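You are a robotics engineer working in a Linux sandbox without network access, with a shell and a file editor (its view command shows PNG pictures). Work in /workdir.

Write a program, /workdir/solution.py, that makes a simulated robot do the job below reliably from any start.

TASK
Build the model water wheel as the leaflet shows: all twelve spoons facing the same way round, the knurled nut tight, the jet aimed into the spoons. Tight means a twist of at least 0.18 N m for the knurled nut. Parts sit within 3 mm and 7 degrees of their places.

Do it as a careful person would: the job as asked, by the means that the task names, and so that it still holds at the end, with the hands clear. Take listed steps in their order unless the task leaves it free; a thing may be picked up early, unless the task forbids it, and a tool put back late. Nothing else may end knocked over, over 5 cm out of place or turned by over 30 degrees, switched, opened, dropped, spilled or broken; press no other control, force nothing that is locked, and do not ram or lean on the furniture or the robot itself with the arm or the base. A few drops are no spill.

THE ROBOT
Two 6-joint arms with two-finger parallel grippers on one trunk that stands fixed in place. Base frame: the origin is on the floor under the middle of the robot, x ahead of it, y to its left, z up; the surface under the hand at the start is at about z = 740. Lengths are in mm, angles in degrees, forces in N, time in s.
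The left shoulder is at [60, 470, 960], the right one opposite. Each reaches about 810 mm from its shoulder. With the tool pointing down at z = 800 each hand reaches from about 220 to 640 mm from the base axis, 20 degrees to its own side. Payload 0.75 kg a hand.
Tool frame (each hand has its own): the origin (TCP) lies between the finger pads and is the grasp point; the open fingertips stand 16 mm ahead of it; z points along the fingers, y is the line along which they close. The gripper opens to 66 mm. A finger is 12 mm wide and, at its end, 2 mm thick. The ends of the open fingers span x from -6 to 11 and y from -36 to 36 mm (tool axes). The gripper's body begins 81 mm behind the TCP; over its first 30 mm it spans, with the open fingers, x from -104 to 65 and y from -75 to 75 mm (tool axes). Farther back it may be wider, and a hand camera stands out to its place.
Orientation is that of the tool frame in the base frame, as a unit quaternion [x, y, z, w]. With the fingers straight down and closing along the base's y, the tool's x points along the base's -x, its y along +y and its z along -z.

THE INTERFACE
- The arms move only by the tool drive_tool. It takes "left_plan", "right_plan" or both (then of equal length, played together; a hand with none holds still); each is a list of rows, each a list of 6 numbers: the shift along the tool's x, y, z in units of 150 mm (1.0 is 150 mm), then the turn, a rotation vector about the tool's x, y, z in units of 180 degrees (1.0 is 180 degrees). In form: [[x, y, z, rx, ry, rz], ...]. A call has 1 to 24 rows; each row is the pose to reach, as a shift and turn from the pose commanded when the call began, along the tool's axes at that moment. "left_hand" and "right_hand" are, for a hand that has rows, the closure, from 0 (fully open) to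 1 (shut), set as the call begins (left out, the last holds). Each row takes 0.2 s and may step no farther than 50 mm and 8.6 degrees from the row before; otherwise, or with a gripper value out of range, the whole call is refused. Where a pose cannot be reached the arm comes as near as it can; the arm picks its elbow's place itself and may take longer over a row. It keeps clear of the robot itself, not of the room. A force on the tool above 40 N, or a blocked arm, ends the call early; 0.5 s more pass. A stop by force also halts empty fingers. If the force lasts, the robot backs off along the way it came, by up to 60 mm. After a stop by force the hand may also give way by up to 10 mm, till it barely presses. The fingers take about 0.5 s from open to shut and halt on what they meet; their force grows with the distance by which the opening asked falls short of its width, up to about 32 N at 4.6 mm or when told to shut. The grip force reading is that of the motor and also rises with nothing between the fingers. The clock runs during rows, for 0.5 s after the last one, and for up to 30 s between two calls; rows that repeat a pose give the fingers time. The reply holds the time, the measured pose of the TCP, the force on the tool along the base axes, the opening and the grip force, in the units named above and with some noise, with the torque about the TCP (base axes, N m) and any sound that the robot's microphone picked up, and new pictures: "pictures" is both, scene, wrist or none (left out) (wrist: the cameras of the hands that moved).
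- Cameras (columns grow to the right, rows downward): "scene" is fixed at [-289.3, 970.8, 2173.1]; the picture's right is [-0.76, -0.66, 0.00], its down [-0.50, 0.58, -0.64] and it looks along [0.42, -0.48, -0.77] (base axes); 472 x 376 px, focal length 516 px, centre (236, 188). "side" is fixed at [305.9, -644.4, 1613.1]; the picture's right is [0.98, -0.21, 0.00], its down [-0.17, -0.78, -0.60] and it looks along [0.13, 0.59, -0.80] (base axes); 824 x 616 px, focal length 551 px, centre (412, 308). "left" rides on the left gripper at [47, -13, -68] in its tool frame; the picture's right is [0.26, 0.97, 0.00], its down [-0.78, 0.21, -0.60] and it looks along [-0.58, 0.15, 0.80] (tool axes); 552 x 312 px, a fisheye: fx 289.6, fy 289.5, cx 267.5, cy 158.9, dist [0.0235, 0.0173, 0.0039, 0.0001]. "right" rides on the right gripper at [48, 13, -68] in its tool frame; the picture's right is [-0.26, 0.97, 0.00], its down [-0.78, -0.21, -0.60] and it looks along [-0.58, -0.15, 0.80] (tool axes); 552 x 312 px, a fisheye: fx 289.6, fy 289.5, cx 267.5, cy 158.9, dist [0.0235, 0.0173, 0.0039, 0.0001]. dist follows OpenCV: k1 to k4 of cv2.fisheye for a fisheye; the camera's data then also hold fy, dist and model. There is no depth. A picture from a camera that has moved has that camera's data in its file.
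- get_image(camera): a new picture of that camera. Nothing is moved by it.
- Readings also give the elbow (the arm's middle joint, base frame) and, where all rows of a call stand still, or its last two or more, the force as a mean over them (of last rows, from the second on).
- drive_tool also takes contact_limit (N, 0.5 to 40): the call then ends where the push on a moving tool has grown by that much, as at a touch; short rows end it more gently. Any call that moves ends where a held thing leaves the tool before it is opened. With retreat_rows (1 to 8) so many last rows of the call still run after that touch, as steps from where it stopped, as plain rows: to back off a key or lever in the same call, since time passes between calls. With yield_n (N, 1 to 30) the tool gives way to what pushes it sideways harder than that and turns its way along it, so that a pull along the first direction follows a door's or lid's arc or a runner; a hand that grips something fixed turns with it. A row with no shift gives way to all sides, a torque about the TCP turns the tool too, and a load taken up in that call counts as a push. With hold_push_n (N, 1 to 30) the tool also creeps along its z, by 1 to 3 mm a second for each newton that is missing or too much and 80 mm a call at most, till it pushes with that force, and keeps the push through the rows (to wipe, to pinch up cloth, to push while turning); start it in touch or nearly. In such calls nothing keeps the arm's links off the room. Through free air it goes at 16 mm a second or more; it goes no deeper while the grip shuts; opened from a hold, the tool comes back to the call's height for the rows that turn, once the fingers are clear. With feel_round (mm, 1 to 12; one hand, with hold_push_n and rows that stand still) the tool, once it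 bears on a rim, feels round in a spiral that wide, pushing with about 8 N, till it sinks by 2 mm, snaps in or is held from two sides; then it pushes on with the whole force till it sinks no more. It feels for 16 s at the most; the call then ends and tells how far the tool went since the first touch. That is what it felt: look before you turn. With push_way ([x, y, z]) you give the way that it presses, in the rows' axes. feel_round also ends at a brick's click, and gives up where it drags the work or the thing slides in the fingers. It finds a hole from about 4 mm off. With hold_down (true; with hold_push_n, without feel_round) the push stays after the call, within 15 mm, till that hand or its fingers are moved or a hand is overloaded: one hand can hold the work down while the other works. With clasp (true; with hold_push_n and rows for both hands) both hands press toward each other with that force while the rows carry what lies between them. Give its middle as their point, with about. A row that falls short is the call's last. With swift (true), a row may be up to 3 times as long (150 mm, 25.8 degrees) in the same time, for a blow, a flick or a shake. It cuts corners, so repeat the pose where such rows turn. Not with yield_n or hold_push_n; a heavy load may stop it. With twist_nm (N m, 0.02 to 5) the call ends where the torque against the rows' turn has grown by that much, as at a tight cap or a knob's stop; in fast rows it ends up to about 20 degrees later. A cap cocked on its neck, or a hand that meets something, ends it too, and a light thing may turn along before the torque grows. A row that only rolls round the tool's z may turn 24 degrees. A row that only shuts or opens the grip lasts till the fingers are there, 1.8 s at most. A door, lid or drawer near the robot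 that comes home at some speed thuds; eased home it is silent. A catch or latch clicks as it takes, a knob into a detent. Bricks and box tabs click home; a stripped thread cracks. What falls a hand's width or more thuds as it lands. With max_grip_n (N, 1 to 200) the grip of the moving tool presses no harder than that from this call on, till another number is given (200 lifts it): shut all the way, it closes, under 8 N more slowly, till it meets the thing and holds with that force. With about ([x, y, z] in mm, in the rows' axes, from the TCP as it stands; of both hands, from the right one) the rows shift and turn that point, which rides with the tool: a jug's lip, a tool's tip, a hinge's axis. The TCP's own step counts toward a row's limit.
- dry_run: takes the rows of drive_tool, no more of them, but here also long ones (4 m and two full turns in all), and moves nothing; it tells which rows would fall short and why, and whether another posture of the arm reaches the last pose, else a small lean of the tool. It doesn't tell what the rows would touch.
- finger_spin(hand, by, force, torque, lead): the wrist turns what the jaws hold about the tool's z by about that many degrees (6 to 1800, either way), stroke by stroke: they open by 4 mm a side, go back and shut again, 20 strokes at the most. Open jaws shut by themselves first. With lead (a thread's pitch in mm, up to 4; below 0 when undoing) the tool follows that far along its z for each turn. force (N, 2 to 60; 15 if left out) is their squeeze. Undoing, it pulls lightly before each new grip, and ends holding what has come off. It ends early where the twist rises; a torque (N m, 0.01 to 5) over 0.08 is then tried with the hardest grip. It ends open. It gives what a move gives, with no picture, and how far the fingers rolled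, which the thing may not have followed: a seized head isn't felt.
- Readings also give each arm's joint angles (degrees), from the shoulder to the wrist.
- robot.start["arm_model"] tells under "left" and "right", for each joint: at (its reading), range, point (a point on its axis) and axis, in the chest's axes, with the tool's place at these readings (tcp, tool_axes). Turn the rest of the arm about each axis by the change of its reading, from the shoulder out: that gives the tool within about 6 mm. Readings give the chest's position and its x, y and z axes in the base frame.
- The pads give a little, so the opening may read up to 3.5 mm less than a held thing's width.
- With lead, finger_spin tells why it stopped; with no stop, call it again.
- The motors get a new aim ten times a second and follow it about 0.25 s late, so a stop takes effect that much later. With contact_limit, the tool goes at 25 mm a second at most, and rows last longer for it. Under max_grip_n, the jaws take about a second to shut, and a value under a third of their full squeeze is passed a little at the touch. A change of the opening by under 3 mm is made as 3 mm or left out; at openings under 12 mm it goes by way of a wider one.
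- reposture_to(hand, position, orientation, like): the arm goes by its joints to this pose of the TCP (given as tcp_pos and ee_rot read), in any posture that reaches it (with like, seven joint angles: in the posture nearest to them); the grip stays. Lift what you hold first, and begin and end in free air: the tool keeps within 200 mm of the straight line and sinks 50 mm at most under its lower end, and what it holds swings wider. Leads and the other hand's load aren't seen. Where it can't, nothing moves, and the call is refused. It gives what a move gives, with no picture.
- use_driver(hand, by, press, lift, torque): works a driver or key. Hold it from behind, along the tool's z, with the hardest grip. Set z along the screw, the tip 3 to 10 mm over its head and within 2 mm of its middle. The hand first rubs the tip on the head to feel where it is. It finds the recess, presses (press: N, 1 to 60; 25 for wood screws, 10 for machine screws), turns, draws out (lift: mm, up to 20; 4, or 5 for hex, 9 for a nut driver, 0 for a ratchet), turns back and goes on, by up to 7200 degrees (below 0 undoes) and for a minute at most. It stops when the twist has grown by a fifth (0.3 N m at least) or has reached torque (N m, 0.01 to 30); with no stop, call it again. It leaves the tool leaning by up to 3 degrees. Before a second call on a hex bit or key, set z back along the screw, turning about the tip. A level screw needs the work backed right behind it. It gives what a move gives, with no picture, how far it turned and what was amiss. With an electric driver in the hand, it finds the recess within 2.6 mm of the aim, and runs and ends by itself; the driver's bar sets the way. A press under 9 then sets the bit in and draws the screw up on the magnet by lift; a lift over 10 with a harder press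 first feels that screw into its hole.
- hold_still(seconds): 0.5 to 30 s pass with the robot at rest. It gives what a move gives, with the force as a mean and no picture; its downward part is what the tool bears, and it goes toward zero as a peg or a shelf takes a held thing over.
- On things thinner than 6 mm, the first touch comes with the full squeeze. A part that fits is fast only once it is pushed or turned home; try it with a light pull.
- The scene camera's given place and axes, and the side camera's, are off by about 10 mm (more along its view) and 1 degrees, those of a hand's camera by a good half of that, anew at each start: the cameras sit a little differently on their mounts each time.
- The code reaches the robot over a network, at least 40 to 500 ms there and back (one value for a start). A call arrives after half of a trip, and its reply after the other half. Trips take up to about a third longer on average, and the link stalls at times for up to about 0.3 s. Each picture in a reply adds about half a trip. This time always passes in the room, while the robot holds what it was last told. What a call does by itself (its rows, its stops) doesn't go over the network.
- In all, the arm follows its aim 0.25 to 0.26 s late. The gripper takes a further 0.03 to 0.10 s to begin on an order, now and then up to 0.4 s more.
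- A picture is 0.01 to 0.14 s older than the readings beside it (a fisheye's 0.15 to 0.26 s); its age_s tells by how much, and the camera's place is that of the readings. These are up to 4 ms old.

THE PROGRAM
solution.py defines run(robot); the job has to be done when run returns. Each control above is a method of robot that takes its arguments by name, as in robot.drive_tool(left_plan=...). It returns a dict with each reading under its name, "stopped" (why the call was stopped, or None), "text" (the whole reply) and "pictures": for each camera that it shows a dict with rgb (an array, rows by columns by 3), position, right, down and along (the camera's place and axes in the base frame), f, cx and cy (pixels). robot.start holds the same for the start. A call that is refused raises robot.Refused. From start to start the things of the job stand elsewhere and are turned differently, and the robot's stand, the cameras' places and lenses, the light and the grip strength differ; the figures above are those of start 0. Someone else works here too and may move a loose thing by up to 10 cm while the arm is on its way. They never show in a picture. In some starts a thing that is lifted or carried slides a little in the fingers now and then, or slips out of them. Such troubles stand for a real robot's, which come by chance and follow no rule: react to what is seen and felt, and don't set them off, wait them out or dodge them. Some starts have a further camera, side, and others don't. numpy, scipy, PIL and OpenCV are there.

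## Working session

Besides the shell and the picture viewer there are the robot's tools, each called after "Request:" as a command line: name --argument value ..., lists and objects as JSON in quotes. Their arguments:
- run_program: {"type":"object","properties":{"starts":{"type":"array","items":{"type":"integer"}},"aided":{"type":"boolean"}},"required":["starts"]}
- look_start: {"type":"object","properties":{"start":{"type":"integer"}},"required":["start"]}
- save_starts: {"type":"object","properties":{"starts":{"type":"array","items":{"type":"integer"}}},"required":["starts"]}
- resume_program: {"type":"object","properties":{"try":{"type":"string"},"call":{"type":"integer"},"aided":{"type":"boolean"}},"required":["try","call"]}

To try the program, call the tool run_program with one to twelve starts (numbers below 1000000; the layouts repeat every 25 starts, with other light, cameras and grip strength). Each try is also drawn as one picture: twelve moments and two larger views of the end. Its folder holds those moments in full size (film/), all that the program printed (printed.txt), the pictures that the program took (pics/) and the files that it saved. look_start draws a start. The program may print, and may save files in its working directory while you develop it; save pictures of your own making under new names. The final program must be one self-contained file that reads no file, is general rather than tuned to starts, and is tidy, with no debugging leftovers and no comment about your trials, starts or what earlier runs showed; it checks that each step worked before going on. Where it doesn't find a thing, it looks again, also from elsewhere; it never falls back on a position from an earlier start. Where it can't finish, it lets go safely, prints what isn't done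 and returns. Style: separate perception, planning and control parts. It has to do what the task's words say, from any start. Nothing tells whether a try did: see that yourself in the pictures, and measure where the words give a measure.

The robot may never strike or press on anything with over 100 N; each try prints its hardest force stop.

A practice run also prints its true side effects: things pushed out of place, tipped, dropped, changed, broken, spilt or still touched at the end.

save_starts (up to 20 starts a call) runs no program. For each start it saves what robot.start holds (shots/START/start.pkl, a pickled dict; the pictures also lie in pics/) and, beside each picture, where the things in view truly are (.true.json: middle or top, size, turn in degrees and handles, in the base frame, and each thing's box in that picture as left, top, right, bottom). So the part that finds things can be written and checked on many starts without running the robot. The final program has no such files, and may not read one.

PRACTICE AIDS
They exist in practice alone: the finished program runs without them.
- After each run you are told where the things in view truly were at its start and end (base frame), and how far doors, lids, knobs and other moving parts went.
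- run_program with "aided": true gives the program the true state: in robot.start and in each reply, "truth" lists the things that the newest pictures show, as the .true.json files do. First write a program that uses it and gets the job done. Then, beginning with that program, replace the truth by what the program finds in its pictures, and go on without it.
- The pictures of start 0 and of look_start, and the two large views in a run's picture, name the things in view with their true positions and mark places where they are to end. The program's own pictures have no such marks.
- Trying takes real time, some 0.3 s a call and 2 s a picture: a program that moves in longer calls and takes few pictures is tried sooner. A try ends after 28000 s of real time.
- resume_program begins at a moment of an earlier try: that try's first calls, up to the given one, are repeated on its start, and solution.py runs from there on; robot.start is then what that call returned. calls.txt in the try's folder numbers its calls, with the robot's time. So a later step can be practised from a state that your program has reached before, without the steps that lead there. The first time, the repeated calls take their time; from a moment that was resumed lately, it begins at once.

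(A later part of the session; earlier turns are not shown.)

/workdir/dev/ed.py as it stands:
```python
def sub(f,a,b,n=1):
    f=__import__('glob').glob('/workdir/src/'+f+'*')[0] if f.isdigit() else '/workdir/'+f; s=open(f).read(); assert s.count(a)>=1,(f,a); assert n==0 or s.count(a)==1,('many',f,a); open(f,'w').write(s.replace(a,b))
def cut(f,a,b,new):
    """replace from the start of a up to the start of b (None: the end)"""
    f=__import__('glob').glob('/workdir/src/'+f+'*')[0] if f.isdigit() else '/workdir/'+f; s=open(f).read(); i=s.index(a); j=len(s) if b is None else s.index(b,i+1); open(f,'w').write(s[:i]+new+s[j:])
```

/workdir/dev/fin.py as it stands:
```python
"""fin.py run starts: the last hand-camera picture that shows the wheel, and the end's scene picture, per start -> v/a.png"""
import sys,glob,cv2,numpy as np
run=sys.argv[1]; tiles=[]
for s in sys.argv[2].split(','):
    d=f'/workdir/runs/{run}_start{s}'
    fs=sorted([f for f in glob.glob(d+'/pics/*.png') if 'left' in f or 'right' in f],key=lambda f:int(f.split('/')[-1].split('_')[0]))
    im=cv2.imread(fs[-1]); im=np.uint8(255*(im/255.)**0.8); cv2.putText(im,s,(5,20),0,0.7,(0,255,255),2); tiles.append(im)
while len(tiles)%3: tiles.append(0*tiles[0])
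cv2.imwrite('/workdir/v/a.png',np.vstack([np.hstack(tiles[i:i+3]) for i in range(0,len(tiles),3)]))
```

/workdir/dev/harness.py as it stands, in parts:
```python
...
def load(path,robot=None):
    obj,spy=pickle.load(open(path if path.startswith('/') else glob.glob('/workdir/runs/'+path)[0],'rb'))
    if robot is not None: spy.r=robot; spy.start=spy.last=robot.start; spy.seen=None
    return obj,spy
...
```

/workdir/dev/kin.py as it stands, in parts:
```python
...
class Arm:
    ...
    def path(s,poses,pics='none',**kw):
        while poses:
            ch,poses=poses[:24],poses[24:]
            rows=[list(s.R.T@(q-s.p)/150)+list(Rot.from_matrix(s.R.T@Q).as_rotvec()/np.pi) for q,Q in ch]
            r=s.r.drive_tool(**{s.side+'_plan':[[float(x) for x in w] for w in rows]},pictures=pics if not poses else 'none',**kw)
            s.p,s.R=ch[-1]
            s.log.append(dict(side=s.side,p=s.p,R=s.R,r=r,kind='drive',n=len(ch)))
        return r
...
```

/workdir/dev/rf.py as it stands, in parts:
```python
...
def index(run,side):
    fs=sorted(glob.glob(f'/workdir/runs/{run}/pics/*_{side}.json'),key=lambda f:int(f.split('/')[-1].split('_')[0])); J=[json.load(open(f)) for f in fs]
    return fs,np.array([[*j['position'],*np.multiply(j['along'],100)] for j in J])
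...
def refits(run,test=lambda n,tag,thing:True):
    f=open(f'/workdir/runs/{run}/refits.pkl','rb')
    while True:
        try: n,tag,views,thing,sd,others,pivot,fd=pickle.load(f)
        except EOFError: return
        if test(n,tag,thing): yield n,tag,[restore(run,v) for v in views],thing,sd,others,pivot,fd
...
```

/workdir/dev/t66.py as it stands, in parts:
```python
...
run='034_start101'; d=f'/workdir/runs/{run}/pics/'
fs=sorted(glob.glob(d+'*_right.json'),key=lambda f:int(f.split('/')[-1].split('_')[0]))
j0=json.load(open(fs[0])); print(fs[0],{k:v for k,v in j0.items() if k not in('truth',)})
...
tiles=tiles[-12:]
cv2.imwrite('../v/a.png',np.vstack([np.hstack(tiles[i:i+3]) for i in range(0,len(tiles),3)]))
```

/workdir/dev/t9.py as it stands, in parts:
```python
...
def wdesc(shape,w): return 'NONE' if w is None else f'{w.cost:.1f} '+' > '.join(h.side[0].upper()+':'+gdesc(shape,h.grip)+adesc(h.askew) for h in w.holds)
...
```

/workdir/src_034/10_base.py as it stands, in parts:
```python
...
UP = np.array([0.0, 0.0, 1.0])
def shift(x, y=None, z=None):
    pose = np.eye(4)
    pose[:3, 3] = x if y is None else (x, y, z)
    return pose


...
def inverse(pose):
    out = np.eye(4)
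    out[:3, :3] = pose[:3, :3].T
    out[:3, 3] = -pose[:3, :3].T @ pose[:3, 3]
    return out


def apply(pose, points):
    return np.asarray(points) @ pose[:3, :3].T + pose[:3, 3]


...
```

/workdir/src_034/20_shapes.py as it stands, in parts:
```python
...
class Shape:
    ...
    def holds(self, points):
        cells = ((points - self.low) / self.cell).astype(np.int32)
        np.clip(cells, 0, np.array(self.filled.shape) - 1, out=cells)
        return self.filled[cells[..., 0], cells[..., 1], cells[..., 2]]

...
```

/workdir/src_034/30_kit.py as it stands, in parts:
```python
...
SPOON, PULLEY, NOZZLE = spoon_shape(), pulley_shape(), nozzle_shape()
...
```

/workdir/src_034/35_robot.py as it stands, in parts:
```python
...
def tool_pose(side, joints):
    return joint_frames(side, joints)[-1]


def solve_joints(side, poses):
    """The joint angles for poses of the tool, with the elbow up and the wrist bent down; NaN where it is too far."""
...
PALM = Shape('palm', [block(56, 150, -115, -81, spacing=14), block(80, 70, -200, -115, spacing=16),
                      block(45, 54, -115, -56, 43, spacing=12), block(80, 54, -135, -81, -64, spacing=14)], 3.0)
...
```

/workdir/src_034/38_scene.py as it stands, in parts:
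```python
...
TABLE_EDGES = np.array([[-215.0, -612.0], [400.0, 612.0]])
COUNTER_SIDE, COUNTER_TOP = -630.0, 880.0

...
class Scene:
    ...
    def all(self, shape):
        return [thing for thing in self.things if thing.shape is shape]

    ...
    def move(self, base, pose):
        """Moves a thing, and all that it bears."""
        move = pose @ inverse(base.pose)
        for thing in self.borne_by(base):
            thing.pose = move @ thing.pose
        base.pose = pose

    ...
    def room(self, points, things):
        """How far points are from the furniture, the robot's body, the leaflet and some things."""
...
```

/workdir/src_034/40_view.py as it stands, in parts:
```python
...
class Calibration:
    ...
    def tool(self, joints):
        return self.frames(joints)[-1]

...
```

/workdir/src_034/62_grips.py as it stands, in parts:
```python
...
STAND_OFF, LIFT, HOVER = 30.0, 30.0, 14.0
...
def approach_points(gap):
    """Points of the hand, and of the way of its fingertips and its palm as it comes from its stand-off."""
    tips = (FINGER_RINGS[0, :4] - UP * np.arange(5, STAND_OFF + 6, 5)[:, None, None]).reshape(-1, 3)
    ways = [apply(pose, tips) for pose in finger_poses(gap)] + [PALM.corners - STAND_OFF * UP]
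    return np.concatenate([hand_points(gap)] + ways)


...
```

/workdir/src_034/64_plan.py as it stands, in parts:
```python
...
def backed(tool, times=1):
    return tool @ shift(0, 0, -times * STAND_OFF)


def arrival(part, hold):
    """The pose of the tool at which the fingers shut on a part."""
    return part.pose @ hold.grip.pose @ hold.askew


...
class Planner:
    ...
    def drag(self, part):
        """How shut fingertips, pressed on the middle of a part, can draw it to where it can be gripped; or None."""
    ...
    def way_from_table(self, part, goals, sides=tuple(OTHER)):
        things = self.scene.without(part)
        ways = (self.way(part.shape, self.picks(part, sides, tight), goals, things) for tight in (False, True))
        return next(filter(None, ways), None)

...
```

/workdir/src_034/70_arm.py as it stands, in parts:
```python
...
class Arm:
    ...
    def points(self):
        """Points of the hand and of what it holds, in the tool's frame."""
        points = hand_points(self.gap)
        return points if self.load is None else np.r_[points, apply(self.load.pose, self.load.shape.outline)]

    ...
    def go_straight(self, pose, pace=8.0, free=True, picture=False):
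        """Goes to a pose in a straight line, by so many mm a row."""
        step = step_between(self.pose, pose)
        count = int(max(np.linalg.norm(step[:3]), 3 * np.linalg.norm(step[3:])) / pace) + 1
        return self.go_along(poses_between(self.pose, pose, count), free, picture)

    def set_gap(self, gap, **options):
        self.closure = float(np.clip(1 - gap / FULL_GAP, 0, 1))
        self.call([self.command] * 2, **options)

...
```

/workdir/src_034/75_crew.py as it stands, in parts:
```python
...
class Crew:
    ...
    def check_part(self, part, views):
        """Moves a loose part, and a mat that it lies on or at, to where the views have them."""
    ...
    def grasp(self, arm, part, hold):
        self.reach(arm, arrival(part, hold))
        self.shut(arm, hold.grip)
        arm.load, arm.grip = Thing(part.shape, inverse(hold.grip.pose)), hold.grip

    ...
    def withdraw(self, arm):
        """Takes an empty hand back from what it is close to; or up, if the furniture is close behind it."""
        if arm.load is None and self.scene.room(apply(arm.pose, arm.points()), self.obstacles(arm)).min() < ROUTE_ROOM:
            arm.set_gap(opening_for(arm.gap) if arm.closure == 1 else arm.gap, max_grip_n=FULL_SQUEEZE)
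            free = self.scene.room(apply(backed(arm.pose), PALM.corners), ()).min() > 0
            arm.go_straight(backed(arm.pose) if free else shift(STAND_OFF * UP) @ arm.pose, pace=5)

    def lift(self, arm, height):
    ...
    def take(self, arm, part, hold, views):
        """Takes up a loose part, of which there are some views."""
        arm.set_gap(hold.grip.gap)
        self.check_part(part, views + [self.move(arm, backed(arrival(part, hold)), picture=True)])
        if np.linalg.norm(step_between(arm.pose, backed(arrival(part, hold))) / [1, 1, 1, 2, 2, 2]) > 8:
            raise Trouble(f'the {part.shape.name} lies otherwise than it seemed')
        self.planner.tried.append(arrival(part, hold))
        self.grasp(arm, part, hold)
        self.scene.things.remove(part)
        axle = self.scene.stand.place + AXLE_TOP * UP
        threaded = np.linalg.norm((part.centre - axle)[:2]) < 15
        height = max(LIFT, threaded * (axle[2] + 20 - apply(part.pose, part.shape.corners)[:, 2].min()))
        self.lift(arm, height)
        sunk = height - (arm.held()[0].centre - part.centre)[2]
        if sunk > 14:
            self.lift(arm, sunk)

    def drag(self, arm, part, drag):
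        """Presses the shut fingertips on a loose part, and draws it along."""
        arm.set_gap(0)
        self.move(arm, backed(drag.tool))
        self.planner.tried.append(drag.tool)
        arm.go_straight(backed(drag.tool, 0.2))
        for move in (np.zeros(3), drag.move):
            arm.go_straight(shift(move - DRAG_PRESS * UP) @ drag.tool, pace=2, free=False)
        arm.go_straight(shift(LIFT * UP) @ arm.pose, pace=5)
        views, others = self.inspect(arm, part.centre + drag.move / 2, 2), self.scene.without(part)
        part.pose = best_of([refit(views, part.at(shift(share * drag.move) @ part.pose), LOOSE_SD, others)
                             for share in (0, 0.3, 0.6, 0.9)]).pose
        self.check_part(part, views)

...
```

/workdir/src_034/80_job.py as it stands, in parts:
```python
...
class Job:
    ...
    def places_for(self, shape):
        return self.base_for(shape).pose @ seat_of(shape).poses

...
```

View /workdir/v/a.png

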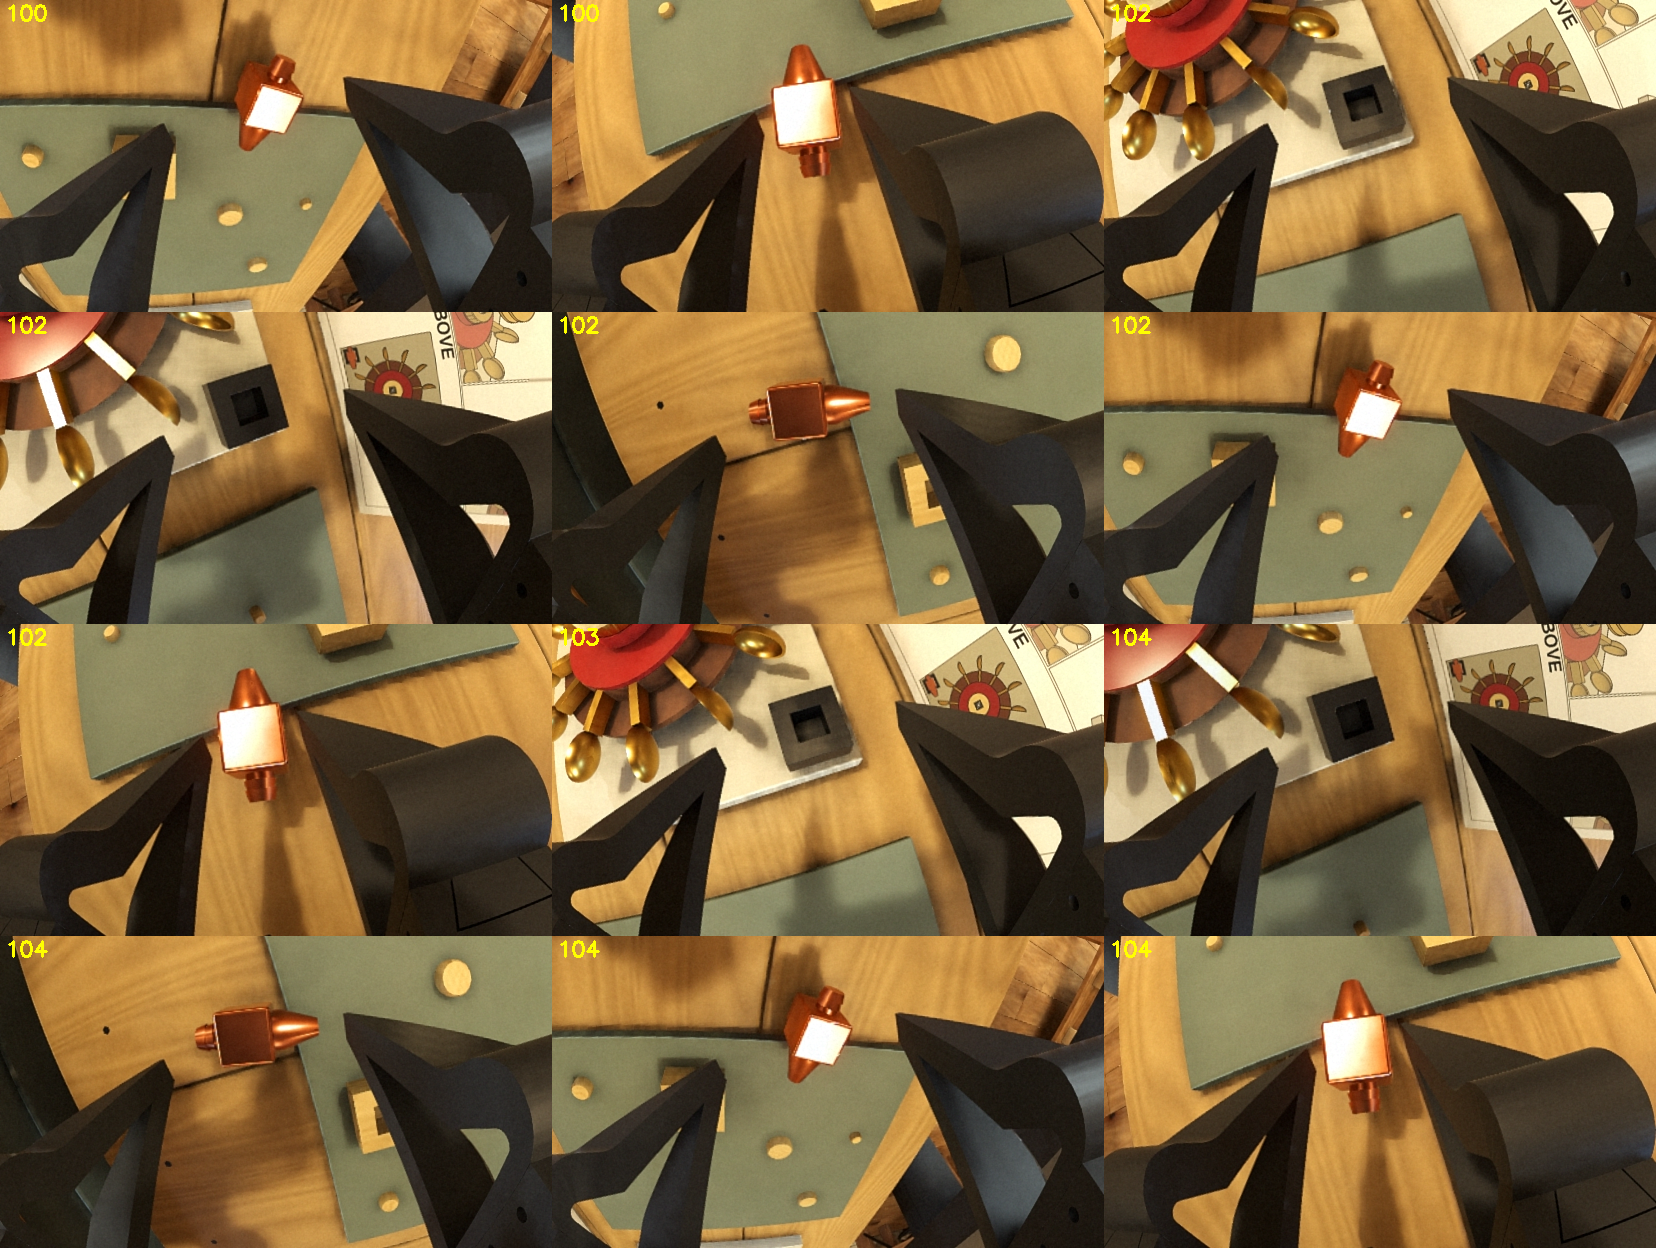

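```bash
cd /workdir/dev; cat > t67.py <<'EOF'
from rf import *
job,spy,k=pickle.load(open('/workdir/runs/032_start926/ck_21.pkl','rb'))
sc=job.scene; part=sc.all(NOZZLE)[0]; cal=job.arms['right'].calibration
print('corners',np.round(PALM.corners).tolist(), 'errors',np.round(cal.errors,1))
for n,tag,V,thing,sd,others,pivot,fd in refits('032_start926',lambda n,tag,t:861<=n<=885 and tag!='base'):
    v=V[-1]; P=apply(v.tool,PALM.points); Q=apply(tool_pose('right',v.joints),PALM.points)
    print(n,tag,'tcp',np.round(v.tool[:3,3]),np.round(v.tool[:3,2],2),'room',round(sc.room(P,[]).min(),1),round(sc.room(apply(v.tool,PALM.corners),[]).min(),1),'ymin',np.round(P[P[:,1].argmin()]),'raw',np.round(Q[Q[:,1].argmin()]))
    if n in (861,878):
        part.pose=fd.pose
        way=job.planner.way_from_table(part,job.places_for(NOZZLE),['right']); aim=backed(arrival(part,way.holds[0])); P=apply(aim,PALM.points); r=sc.room(P,[])
        print('  aim',wdesc(NOZZLE,way),np.round(aim[:3,3]),np.round(aim[:3,2],2),r.min(),np.round(P[r.argmin()]),PALM.points[r.argmin()],sc.room(apply(aim,PALM.corners),[]).min())
EOF
export OMP_NUM_THREADS=1 OPENBLAS_NUM_THREADS=1; python3 t67.py; grep -n "def corners" -B2 -A10 ../src/20_shapes.py; cat ../runs/034_start101/pics/000_scene.json; ls ../runs/034_start101/pics | head
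```

```text
corners [[21.0, -75.0, -81.0], [28.0, -75.0, -90.0], [21.0, 75.0, -81.0], [28.0, 75.0, -90.0], [-32.0, -35.0, -200.0], [32.0, -35.0, -200.0], [40.0, 26.0, -200.0], [32.0, 35.0, -200.0], [-32.0, 35.0, -200.0], [-40.0, 26.0, -200.0], [60.0, -27.0, -56.0], [66.0, 20.0, -56.0], [60.0, 27.0, -56.0], [66.0, 27.0, -62.0], [-97.0, -27.0, -81.0], [-104.0, -27.0, -88.0], [-97.0, 27.0, -81.0], [-104.0, 20.0, -81.0], [-104.0, 27.0, -88.0]] errors [ 0.3  0.8 -0.2 -1.1  0.3  4.2  0.1  1.   0.5 -0.2 -0.5  0.  -1.4  2.1 -2.8 -0.   0.2  0.3]
861 loose tcp [ 485. -505.  847.] [-0.27  0.02 -0.96] room 15.0 15.0 ymin [ 520. -578.  949.] raw [ 523. -579.  947.]
  aim 7.5 R:w25l40 [ 452. -519.  803.] [ 0.17  0.63 -0.76] -16.54767309949591 [ 438. -686.  840.] [-104.     20.25 -135.  ] 11.788770991375031
864 loose tcp [ 456. -508.  809.] [ 0.17  0.64 -0.75] room -6.0 15.0 ymin [ 448. -676.  845.] raw [ 454. -678.  847.]
878 loose tcp [ 486. -508.  848.] [-0.27  0.02 -0.96] room 15.0 15.0 ymin [ 521. -581.  951.] raw [ 524. -581.  948.]
  aim 9.9 R:w25l40 [ 456. -514.  808.] [ 0.12  0.64 -0.76] 15.0 [ 518. -586.  910.] [ -21.  -75. -115.] 15.0
880 loose tcp [ 456. -515.  810.] [ 0.12  0.64 -0.76] room 15.0 15.0 ymin [ 452. -678.  936.] raw [ 452. -679.  938.]
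885 held tcp [ 458. -494.  813.] [ 0.13  0.65 -0.75] room 15.0 15.0 ymin [ 451. -659.  936.] raw [ 452. -661.  937.]
182-
183-    @cached_property
184:    def corners(self):
185-        """The outermost points in some directions."""
186-        ways = np.array(list(itertools.product((-1, 0, 1), repeat=3))) + 0.01
187-        return self.points[np.unique((self.points @ ways.T).argmax(0))]
188-
189-    @cached_property
190-    def inner(self):
191-        """Some points spread through the inside."""
192-        cells = np.argwhere(self.filled)
193-        return (cells[np.random.default_rng(0).integers(len(cells), size=200)] + 0.5) * self.cell + self.low
194-
{"position": [-397.5, -833.2, 2179.3], "right": [0.6753, -0.7375, 0.0], "down": [-0.554, -0.5073, -0.6601], "along": [0.4869, 0.4458, -0.7512], "f": 516.5, "cx": 236.0, "cy": 188.0, "age_s": 0.082}000_left.json
000_left.png
000_right.json
000_right.png
000_scene.json
000_scene.png
000_side.json
000_side.png
005_right.json
005_right.png
```

```bash
cd /workdir; cat > /tmp/e3.py <<'EOF'
import sys; sys.path.insert(0,'/workdir/dev')
from ed import *
sub('62','[PALM.corners - STAND_OFF * UP]','[PALM.points - STAND_OFF * UP]')
sub('75','''            free = self.scene.room(apply(backed(arm.pose), PALM.corners), ()).min() > 0
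            arm.go_straight(backed(arm.pose) if free else shift(STAND_OFF * UP) @ arm.pose, pace=5)
''','''            clear = self.scene.room(apply(backed(arm.pose), PALM.points), ()).min() > 0
            arm.go_straight(backed(arm.pose) if clear else shift(STAND_OFF * UP) @ arm.pose, pace=5, free=False)
''')
sub('75','''        self.planner.tried.append(arrival(part, hold))
        self.grasp(arm, part, hold)
''','''        self.grasp(arm, part, hold)
''')
sub('75','''        arm.set_gap(hold.grip.gap)
        self.check_part(part, views + [self.move(''','''        self.planner.tried.append(arrival(part, hold))
        arm.set_gap(hold.grip.gap)
        self.check_part(part, views + [self.move(''')
sub('75','''        arm.set_gap(0)
        self.move(arm, backed(drag.tool))
        self.planner.tried.append(drag.tool)
''','''        self.planner.tried.append(drag.tool)
        arm.set_gap(0)
        self.move(arm, backed(drag.tool))
''')
sub('38','COUNTER_SIDE, COUNTER_TOP = -630.0, 880.0','COUNTER_SIDE, COUNTER_TOP = -625.0, 880.0')
EOF
python3 /tmp/e3.py; cd dev; export OMP_NUM_THREADS=1 OPENBLAS_NUM_THREADS=1; python3 t67.py | tail -7; cd ..; grep -n -B3 -A1 reposture runs/034_start100/calls.txt | tail -22; grep -rn "PALM.corners\|shape.corners" src
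```

```text
861 loose tcp [ 485. -505.  847.] [-0.27  0.02 -0.96] room 15.0 15.0 ymin [ 520. -578.  949.] raw [ 523. -579.  947.]
  aim 9.9 R:w25l40 [ 453. -514.  808.] [ 0.17  0.63 -0.76] 15.0 [ 510. -585.  913.] [ -21.  -75. -115.] 15.0
864 loose tcp [ 456. -508.  809.] [ 0.17  0.64 -0.75] room -11.0 15.0 ymin [ 448. -676.  845.] raw [ 454. -678.  847.]
878 loose tcp [ 486. -508.  848.] [-0.27  0.02 -0.96] room 15.0 15.0 ymin [ 521. -581.  951.] raw [ 524. -581.  948.]
  aim 9.9 R:w25l40 [ 456. -514.  808.] [ 0.12  0.64 -0.76] 15.0 [ 518. -586.  910.] [ -21.  -75. -115.] 15.0
880 loose tcp [ 456. -515.  810.] [ 0.12  0.64 -0.76] room 15.0 15.0 ymin [ 452. -678.  936.] raw [ 452. -679.  938.]
885 held tcp [ 458. -494.  813.] [ 0.13  0.65 -0.75] room 15.0 15.0 ymin [ 451. -659.  936.] raw [ 452. -661.  937.]
1:1 0.9 s reposture_to
2-2 5.8 s drive_tool
3:3 6.8 s reposture_to
4-4 10.5 s drive_tool
--
499-499 1520.7 s drive_tool
500-500 1523.8 s drive_tool
501-501 1532.0 s drive_tool
502:502 1533.0 s reposture_to
503-503 1535.5 s drive_tool
--
515-515 1576.0 s drive_tool
516-516 1577.7 s drive_tool
517-517 1581.4 s drive_tool
518:518 1582.7 s reposture_to
519-519 1586.4 s drive_tool
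src/75_crew.py:167:        height = max(LIFT, threaded * (axle[2] + 20 - apply(part.pose, part.shape.corners)[:, 2].min()))
src/64_plan.py:202:        costs[some] += np.maximum(0, 12 - self.scene.off_leaflet(apply_each(tools[some], PALM.corners)).min(-1))
```

```bash
cd /workdir/dev; cat > pp.py <<'EOF'
"""pp.py run from to: hand pictures by number, with tool poses"""
from rf import *
run,a,b=sys.argv[1],int(sys.argv[2]),int(sys.argv[3]); d=f'/workdir/runs/{run}/pics/'
num=lambda f:int(f.split('/')[-1].split('_')[0])
job,spy,k=pickle.load(open('/workdir/runs/032_start926/ck_21.pkl','rb')); tiles=[]
for f in sorted(glob.glob(d+'*_right.json')+glob.glob(d+'*_left.json'),key=num):
    if a<=num(f)<=b:
        side=f[:-5].split('_')[-1]; j=json.load(open(f)); c=shift(j['position']); c[:3,:3]=np.c_[j['right'],j['down'],j['along']]; T=c@inverse(job.arms[side].calibration.mount)
        print(num(f),side,np.round(T[:3,3]),np.round(T[:3,2],2),np.round(solve_joints(side,T)))
        im=cv2.imread(f[:-4]+'png'); cv2.putText(im,f'{num(f)}{side[0]}',(5,20),0,0.7,(0,255,255),2); tiles.append(im)
while len(tiles)%3: tiles.append(0*tiles[0])
cv2.imwrite('../v/a.png',cv2.resize(np.vstack([np.hstack(tiles[i:i+3]) for i in range(0,len(tiles),3)]),None,fx=0.8,fy=0.8,interpolation=cv2.INTER_AREA))
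EOF
export OMP_NUM_THREADS=1 OPENBLAS_NUM_THREADS=1; awk 'NR>=484 && NR<=520 {printf "%s %s %s; ", $1,$2,$4}' ../runs/034_start100/calls.txt; echo; grep -c get_image <(head -501 ../runs/034_start100/calls.txt); python3 pp.py 034_start100 515 555
```

```text
484 1469.3 drive_tool; 485 1470.7 drive_tool; 486 1474.5 drive_tool; 487 1477.9 drive_tool; 488 1482.4 drive_tool; 489 1486.4 drive_tool; 490 1489.7 drive_tool; 491 1495.1 drive_tool; 492 1503.4 drive_tool; 493 1509.0 drive_tool; 494 1511.9 drive_tool; 495 1514.3 drive_tool; 496 1516.2 drive_tool; 497 1518.1 drive_tool; 498 1519.3 drive_tool; 499 1520.7 drive_tool; 500 1523.8 drive_tool; 501 1532.0 drive_tool; 502 1533.0 reposture_to; 503 1535.5 drive_tool; 504 1541.0 drive_tool; 505 1551.4 drive_tool; 506 1556.9 drive_tool; 507 1559.7 drive_tool; 508 1562.0 drive_tool; 509 1563.8 drive_tool; 510 1565.7 drive_tool; 511 1567.5 drive_tool; 512 1569.7 drive_tool; 513 1571.6 drive_tool; 514 1573.0 drive_tool; 515 1576.0 drive_tool; 516 1577.7 drive_tool; 517 1581.4 drive_tool; 518 1582.7 reposture_to; 519 1586.4 drive_tool; 520 1590.1 drive_tool; 
7
516 left [492.  19. 884.] [ 0.38 -0.36 -0.85] [ -47.   39.   70.    3.   39. -165.]
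517 left [455. -20. 906.] [ 0.54 -0.07 -0.84] [ -59.   47.   52.   29.   63. -139.]
530 left [487.   3. 872.] [ 0.53 -0.06 -0.85] [-55.  49.  55.  28.  57. 137.]
531 left [508.  40. 895.] [ 0.23 -0.19 -0.96] [-44.  48.  48.   2.  67.  83.]
532 left [486.   2. 879.] [ 0.53 -0.06 -0.85] [-55.  49.  54.  28.  58. 138.]
533 left [508.  40. 907.] [ 0.23 -0.18 -0.96] [-44.  48.  46.   2.  69.  83.]
546 left [509.  30. 866.] [ 0.08 -0.48 -0.87] [ -38.   48.   56.  -24.   56. -106.]
547 left [455. -21. 890.] [ 0.53 -0.06 -0.84] [ -59.   48.   52.   29.   61. -141.]
549 left [367. 386. 822.] [-0.2   0.1  -0.97] [-17.  18. 117.   2.  58.   0.]
550 left [398. 401. 836.] [-0.21  0.1  -0.97] [-13.  20. 109.   3.  64. 123.]
553 left [383. 388. 800.] [-0.11  0.03 -0.99] [-14.  20. 119.   0.  48. -16.]
```

View /workdir/v/a.png

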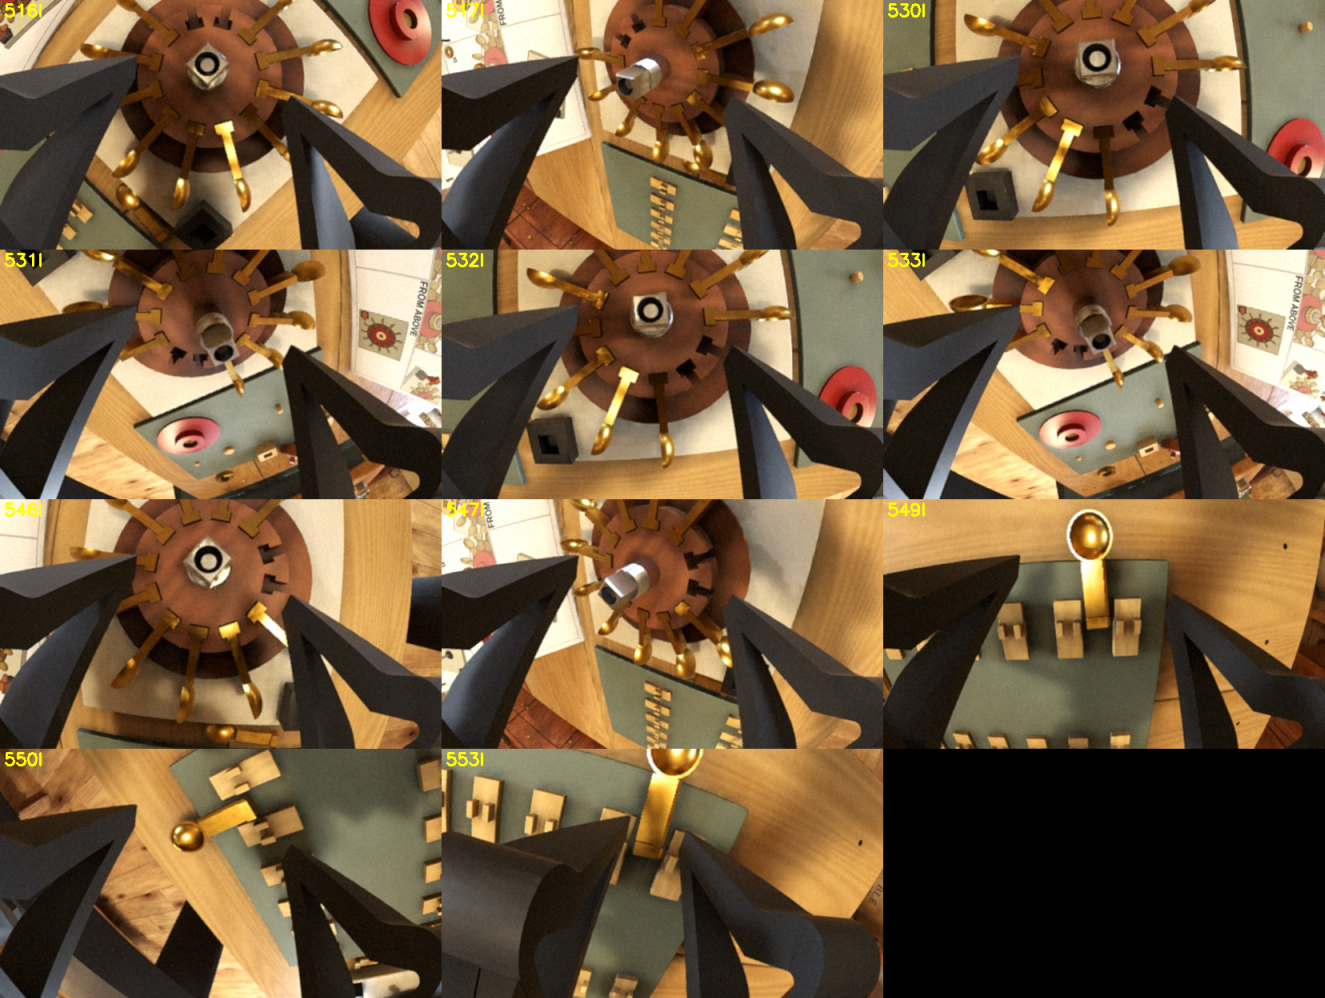

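```bash
cd /workdir; python3 dev/fin.py 034 100,102,103,104,105,106,107,108,109,110,111
```

```text
(no output)
```

View /workdir/v/a.png

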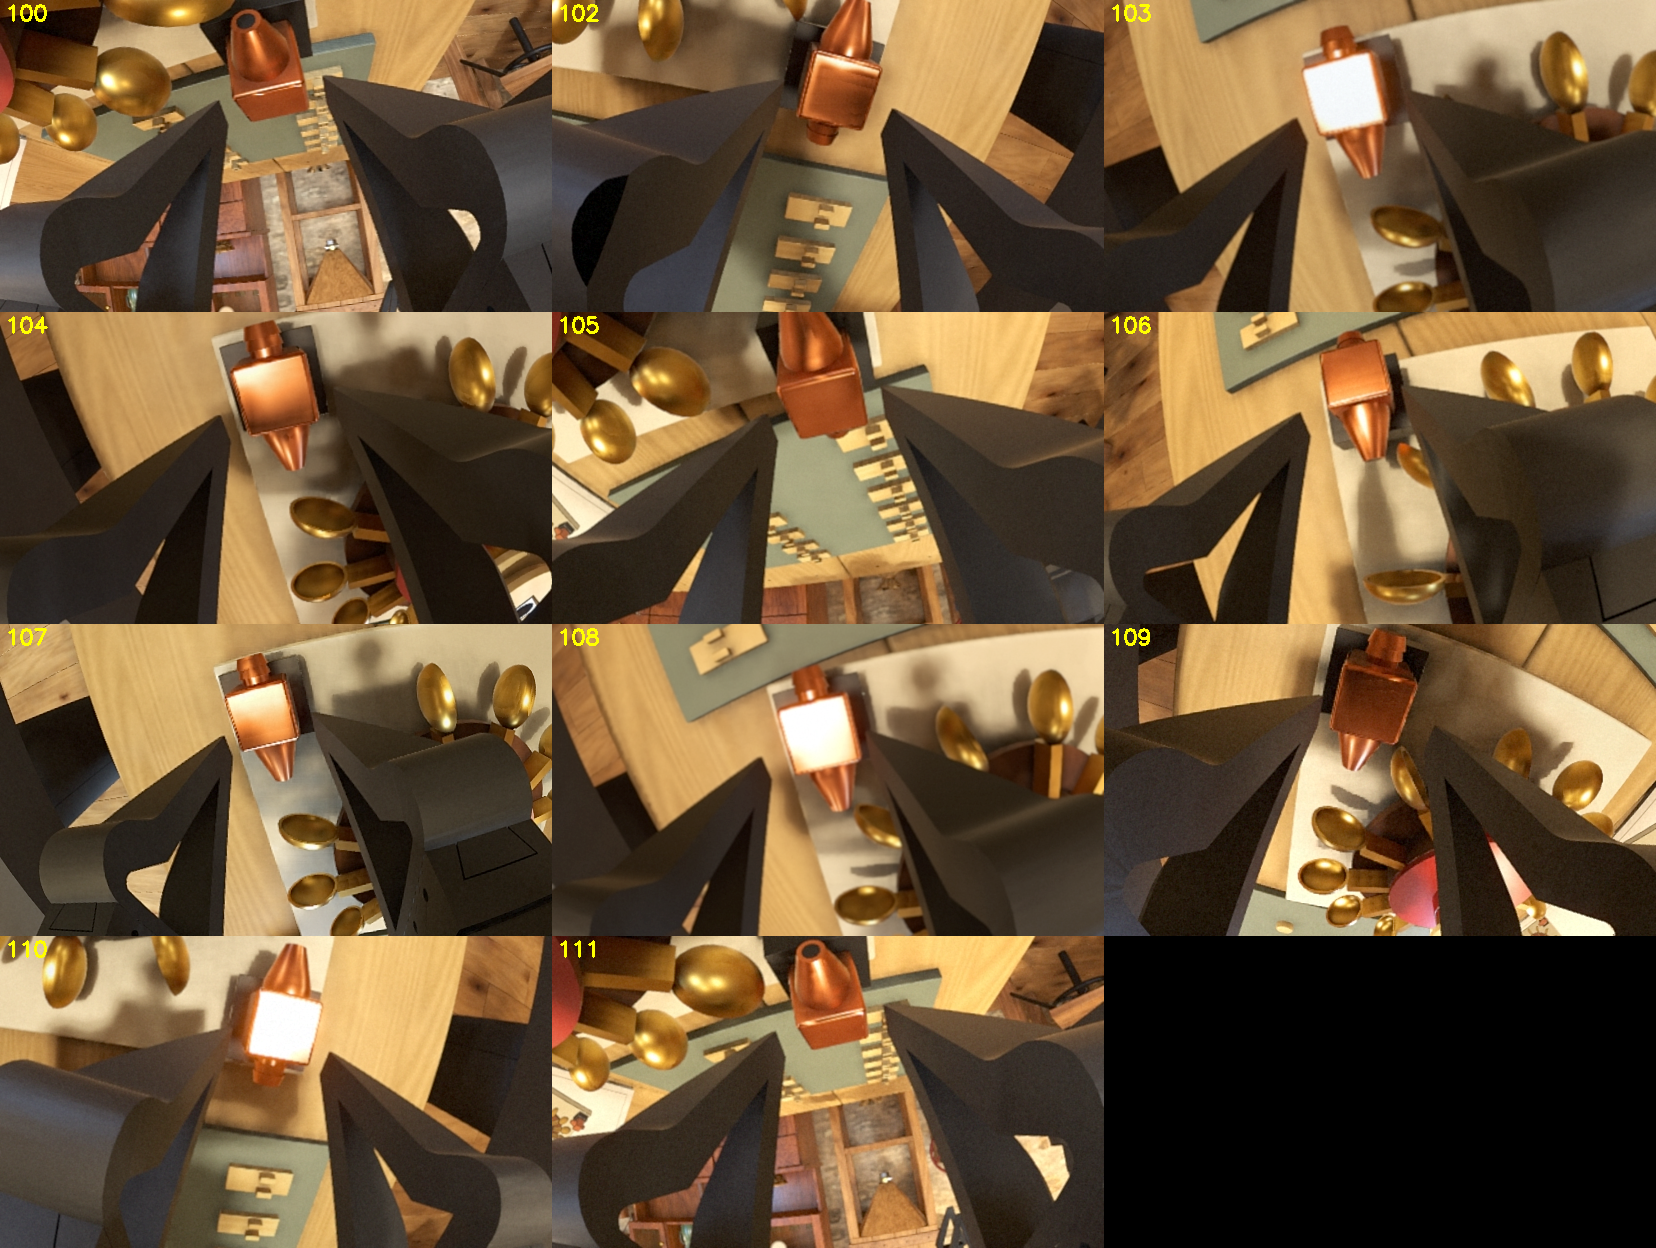

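```bash
cd /workdir/dev; export OMP_NUM_THREADS=1 OPENBLAS_NUM_THREADS=1; python3 pp.py 034_start108 66 128
```

```text
67 right [ 419. -119.  891.] [ 0.    0.56 -0.83] [34. 23. 98. 41. 46. 92.]
68 right [394. -99. 904.] [ 0.11  0.24 -0.97] [46. 23. 90.  6. 53. 82.]
69 right [ 299. -528.  818.] [-0.25  0.   -0.97] [-11.  10. 132.  -3.  53. -25.]
71 right [ 320. -540.  834.] [-0.26  0.01 -0.97] [ -13.   10.  126.   -3.   58. -147.]
75 right [ 292. -545.  789.] [ 0.    0.07 -1.  ] [-21.   8. 143.   7.  31.  63.]
82 right [ 291. -545.  788.] [-0.02  0.05 -1.  ] [-20.   8. 142.   4.  32.  66.]
84 right [415. -94. 884.] [-0.08  0.08 -0.99] [ 44.  37.  69.   7.  75. 132.]
86 right [415. -93. 876.] [-0.1   0.06 -0.99] [ 44.  39.  67.   7.  76. 133.]
101 right [416. -94. 826.] [-0.09  0.05 -0.99] [ 44.  42.  70.   6.  69. 133.]
103 right [ 417. -102.  894.] [-0.04  0.33 -0.94] [ 40.  29.  83.  19.  59. 114.]
104 right [ 437. -136.  912.] [ 0.    0.57 -0.82] [ 30.  22.  95.  39.  50. 167.]
105 right [ 460. -354.  859.] [ 0.21  0.13 -0.97] [ 14.  14. 114.   7.  39. 164.]
107 right [ 433. -346.  879.] [ 0.21  0.13 -0.97] [ 17.   8. 118.   6.  40.  42.]
110 right [ 468. -343.  838.] [-0.05  0.09 -0.99] [  15.   26.   99.    7.   58. -103.]
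115 right [ 469. -343.  835.] [-0.05  0.09 -0.99] [  15.   26.   98.    7.   58. -103.]
116 right [408. -90. 921.] [-0.09  0.06 -0.99] [  45.   36.   64.    6.   82. -127.]
117 right [409. -90. 911.] [-0.1   0.06 -0.99] [  45.   36.   64.    6.   81. -126.]
```

View /workdir/v/a.png

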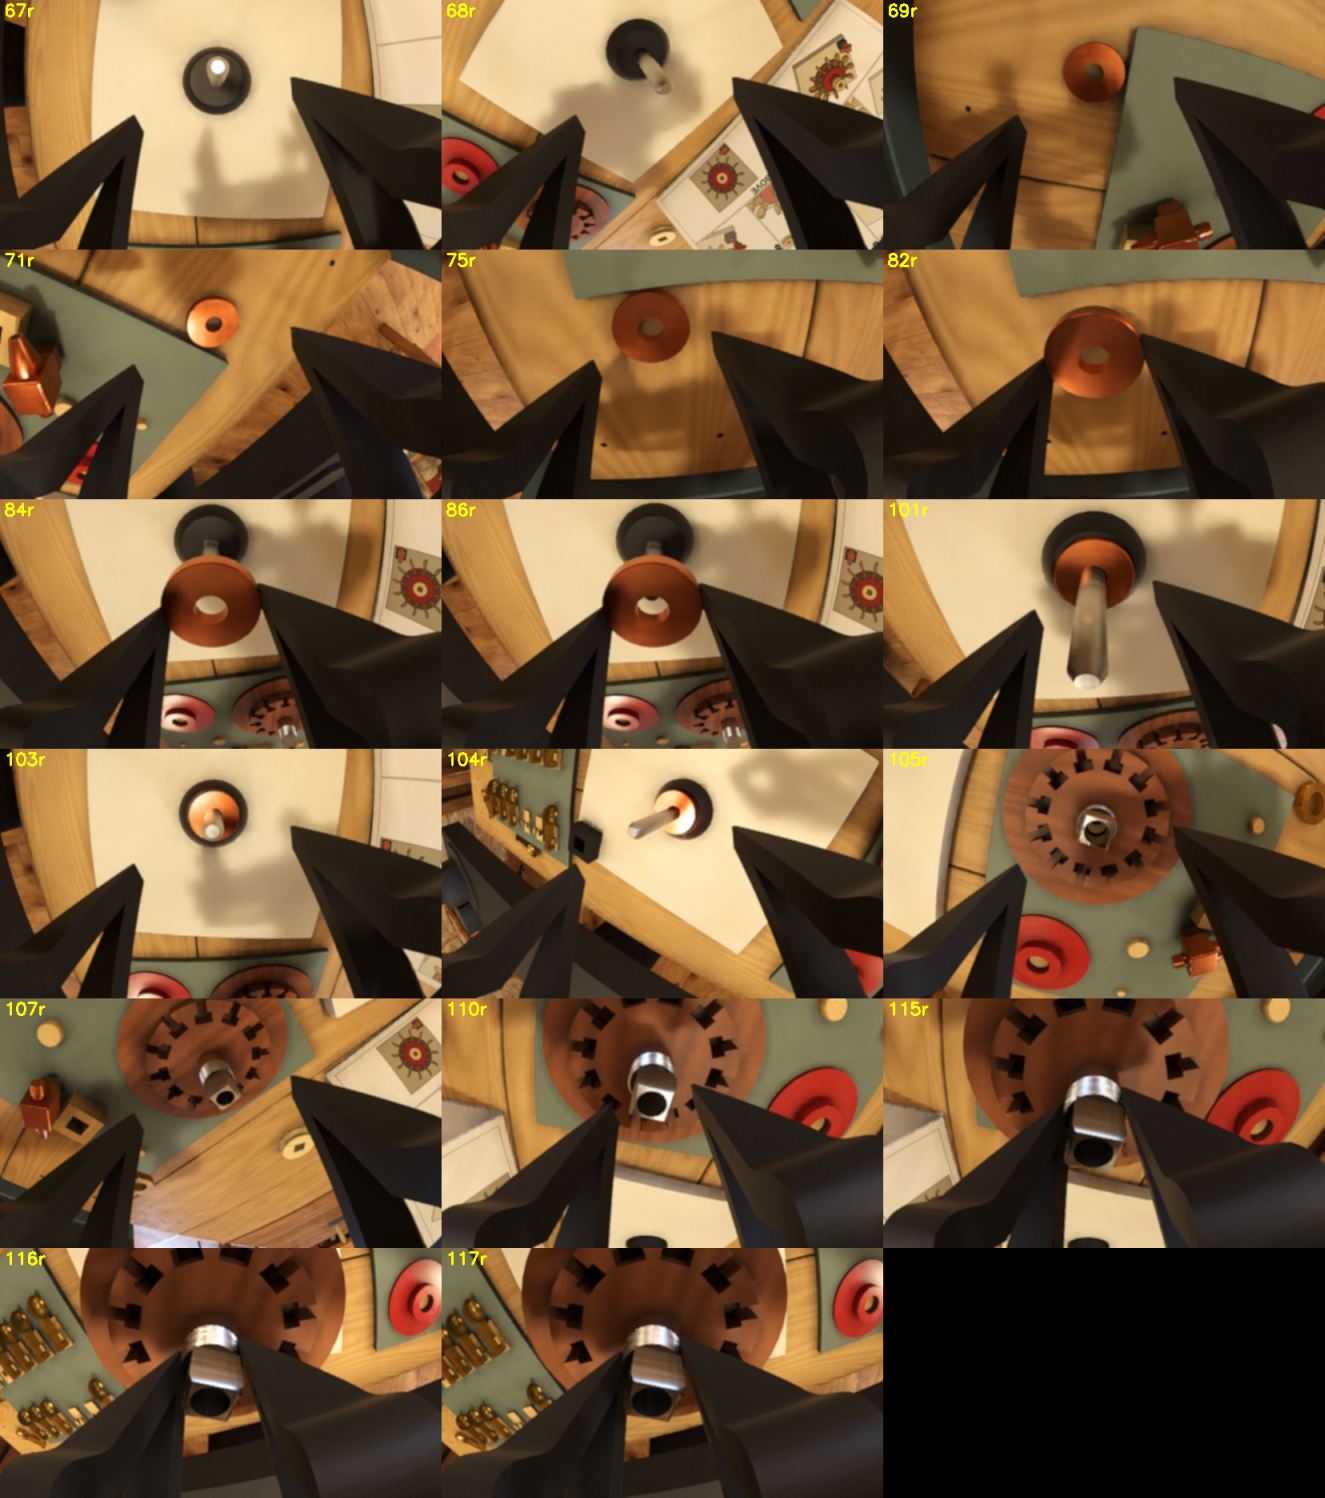

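```bash
cd /workdir/dev; export OMP_NUM_THREADS=1 OPENBLAS_NUM_THREADS=1; python3 pp.py 034_start108 128 165
```

```text
131 right [410. -90. 872.] [-0.09  0.06 -0.99] [  45.   39.   68.    6.   75. -126.]
136 left [401. -56. 858.] [ 0.25 -0.44 -0.86] [ -57.   43.   69.   -3.   38. -167.]
137 left [372. -79. 879.] [ 0.45 -0.16 -0.88] [ -67.   50.   50.   23.   62. -141.]
138 left [466. 301. 822.] [-0.25  0.05 -0.97] [-21.  37.  82.  -3.  75.  -2.]
139 left [472. 308. 843.] [-0.25  0.05 -0.97] [-20.  36.  80.  -2.  79. 119.]
143 left [459. 309. 804.] [-0.27 -0.02 -0.96] [-19.  37.  86.  -7.  71. -20.]
148 left [452. 311. 805.] [-0.27 -0.03 -0.96] [-19.  36.  89.  -7.  70. -19.]
152 left [352. -40. 835.] [ 0.16 -0.16 -0.97] [-61.  47.  62.   4.  59. 151.]
153 left [354. -40. 824.] [ 0.15 -0.17 -0.97] [-61.  48.  62.   3.  58. 152.]
158 right [ 419. -131.  968.] [-0.    0.57 -0.82] [32. 16. 93. 36. 56. 99.]
159 right [347. -88. 977.] [ 0.1   0.23 -0.97] [51. 15. 87.  4. 64. 87.]
160 right [ 473. -177.  987.] [-0.01  0.58 -0.81] [ 23.  20.  84.  36.  66. 168.]
162 right [ 339. -249. 1008.] [ 0.01  0.58 -0.81] [ 21.  -9. 118.  38.  63. -37.]
165 left [330. 449. 978.] [ 0.   -0.04 -1.  ] [ -3. -15. 122.  -3.  73.  -5.]
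```

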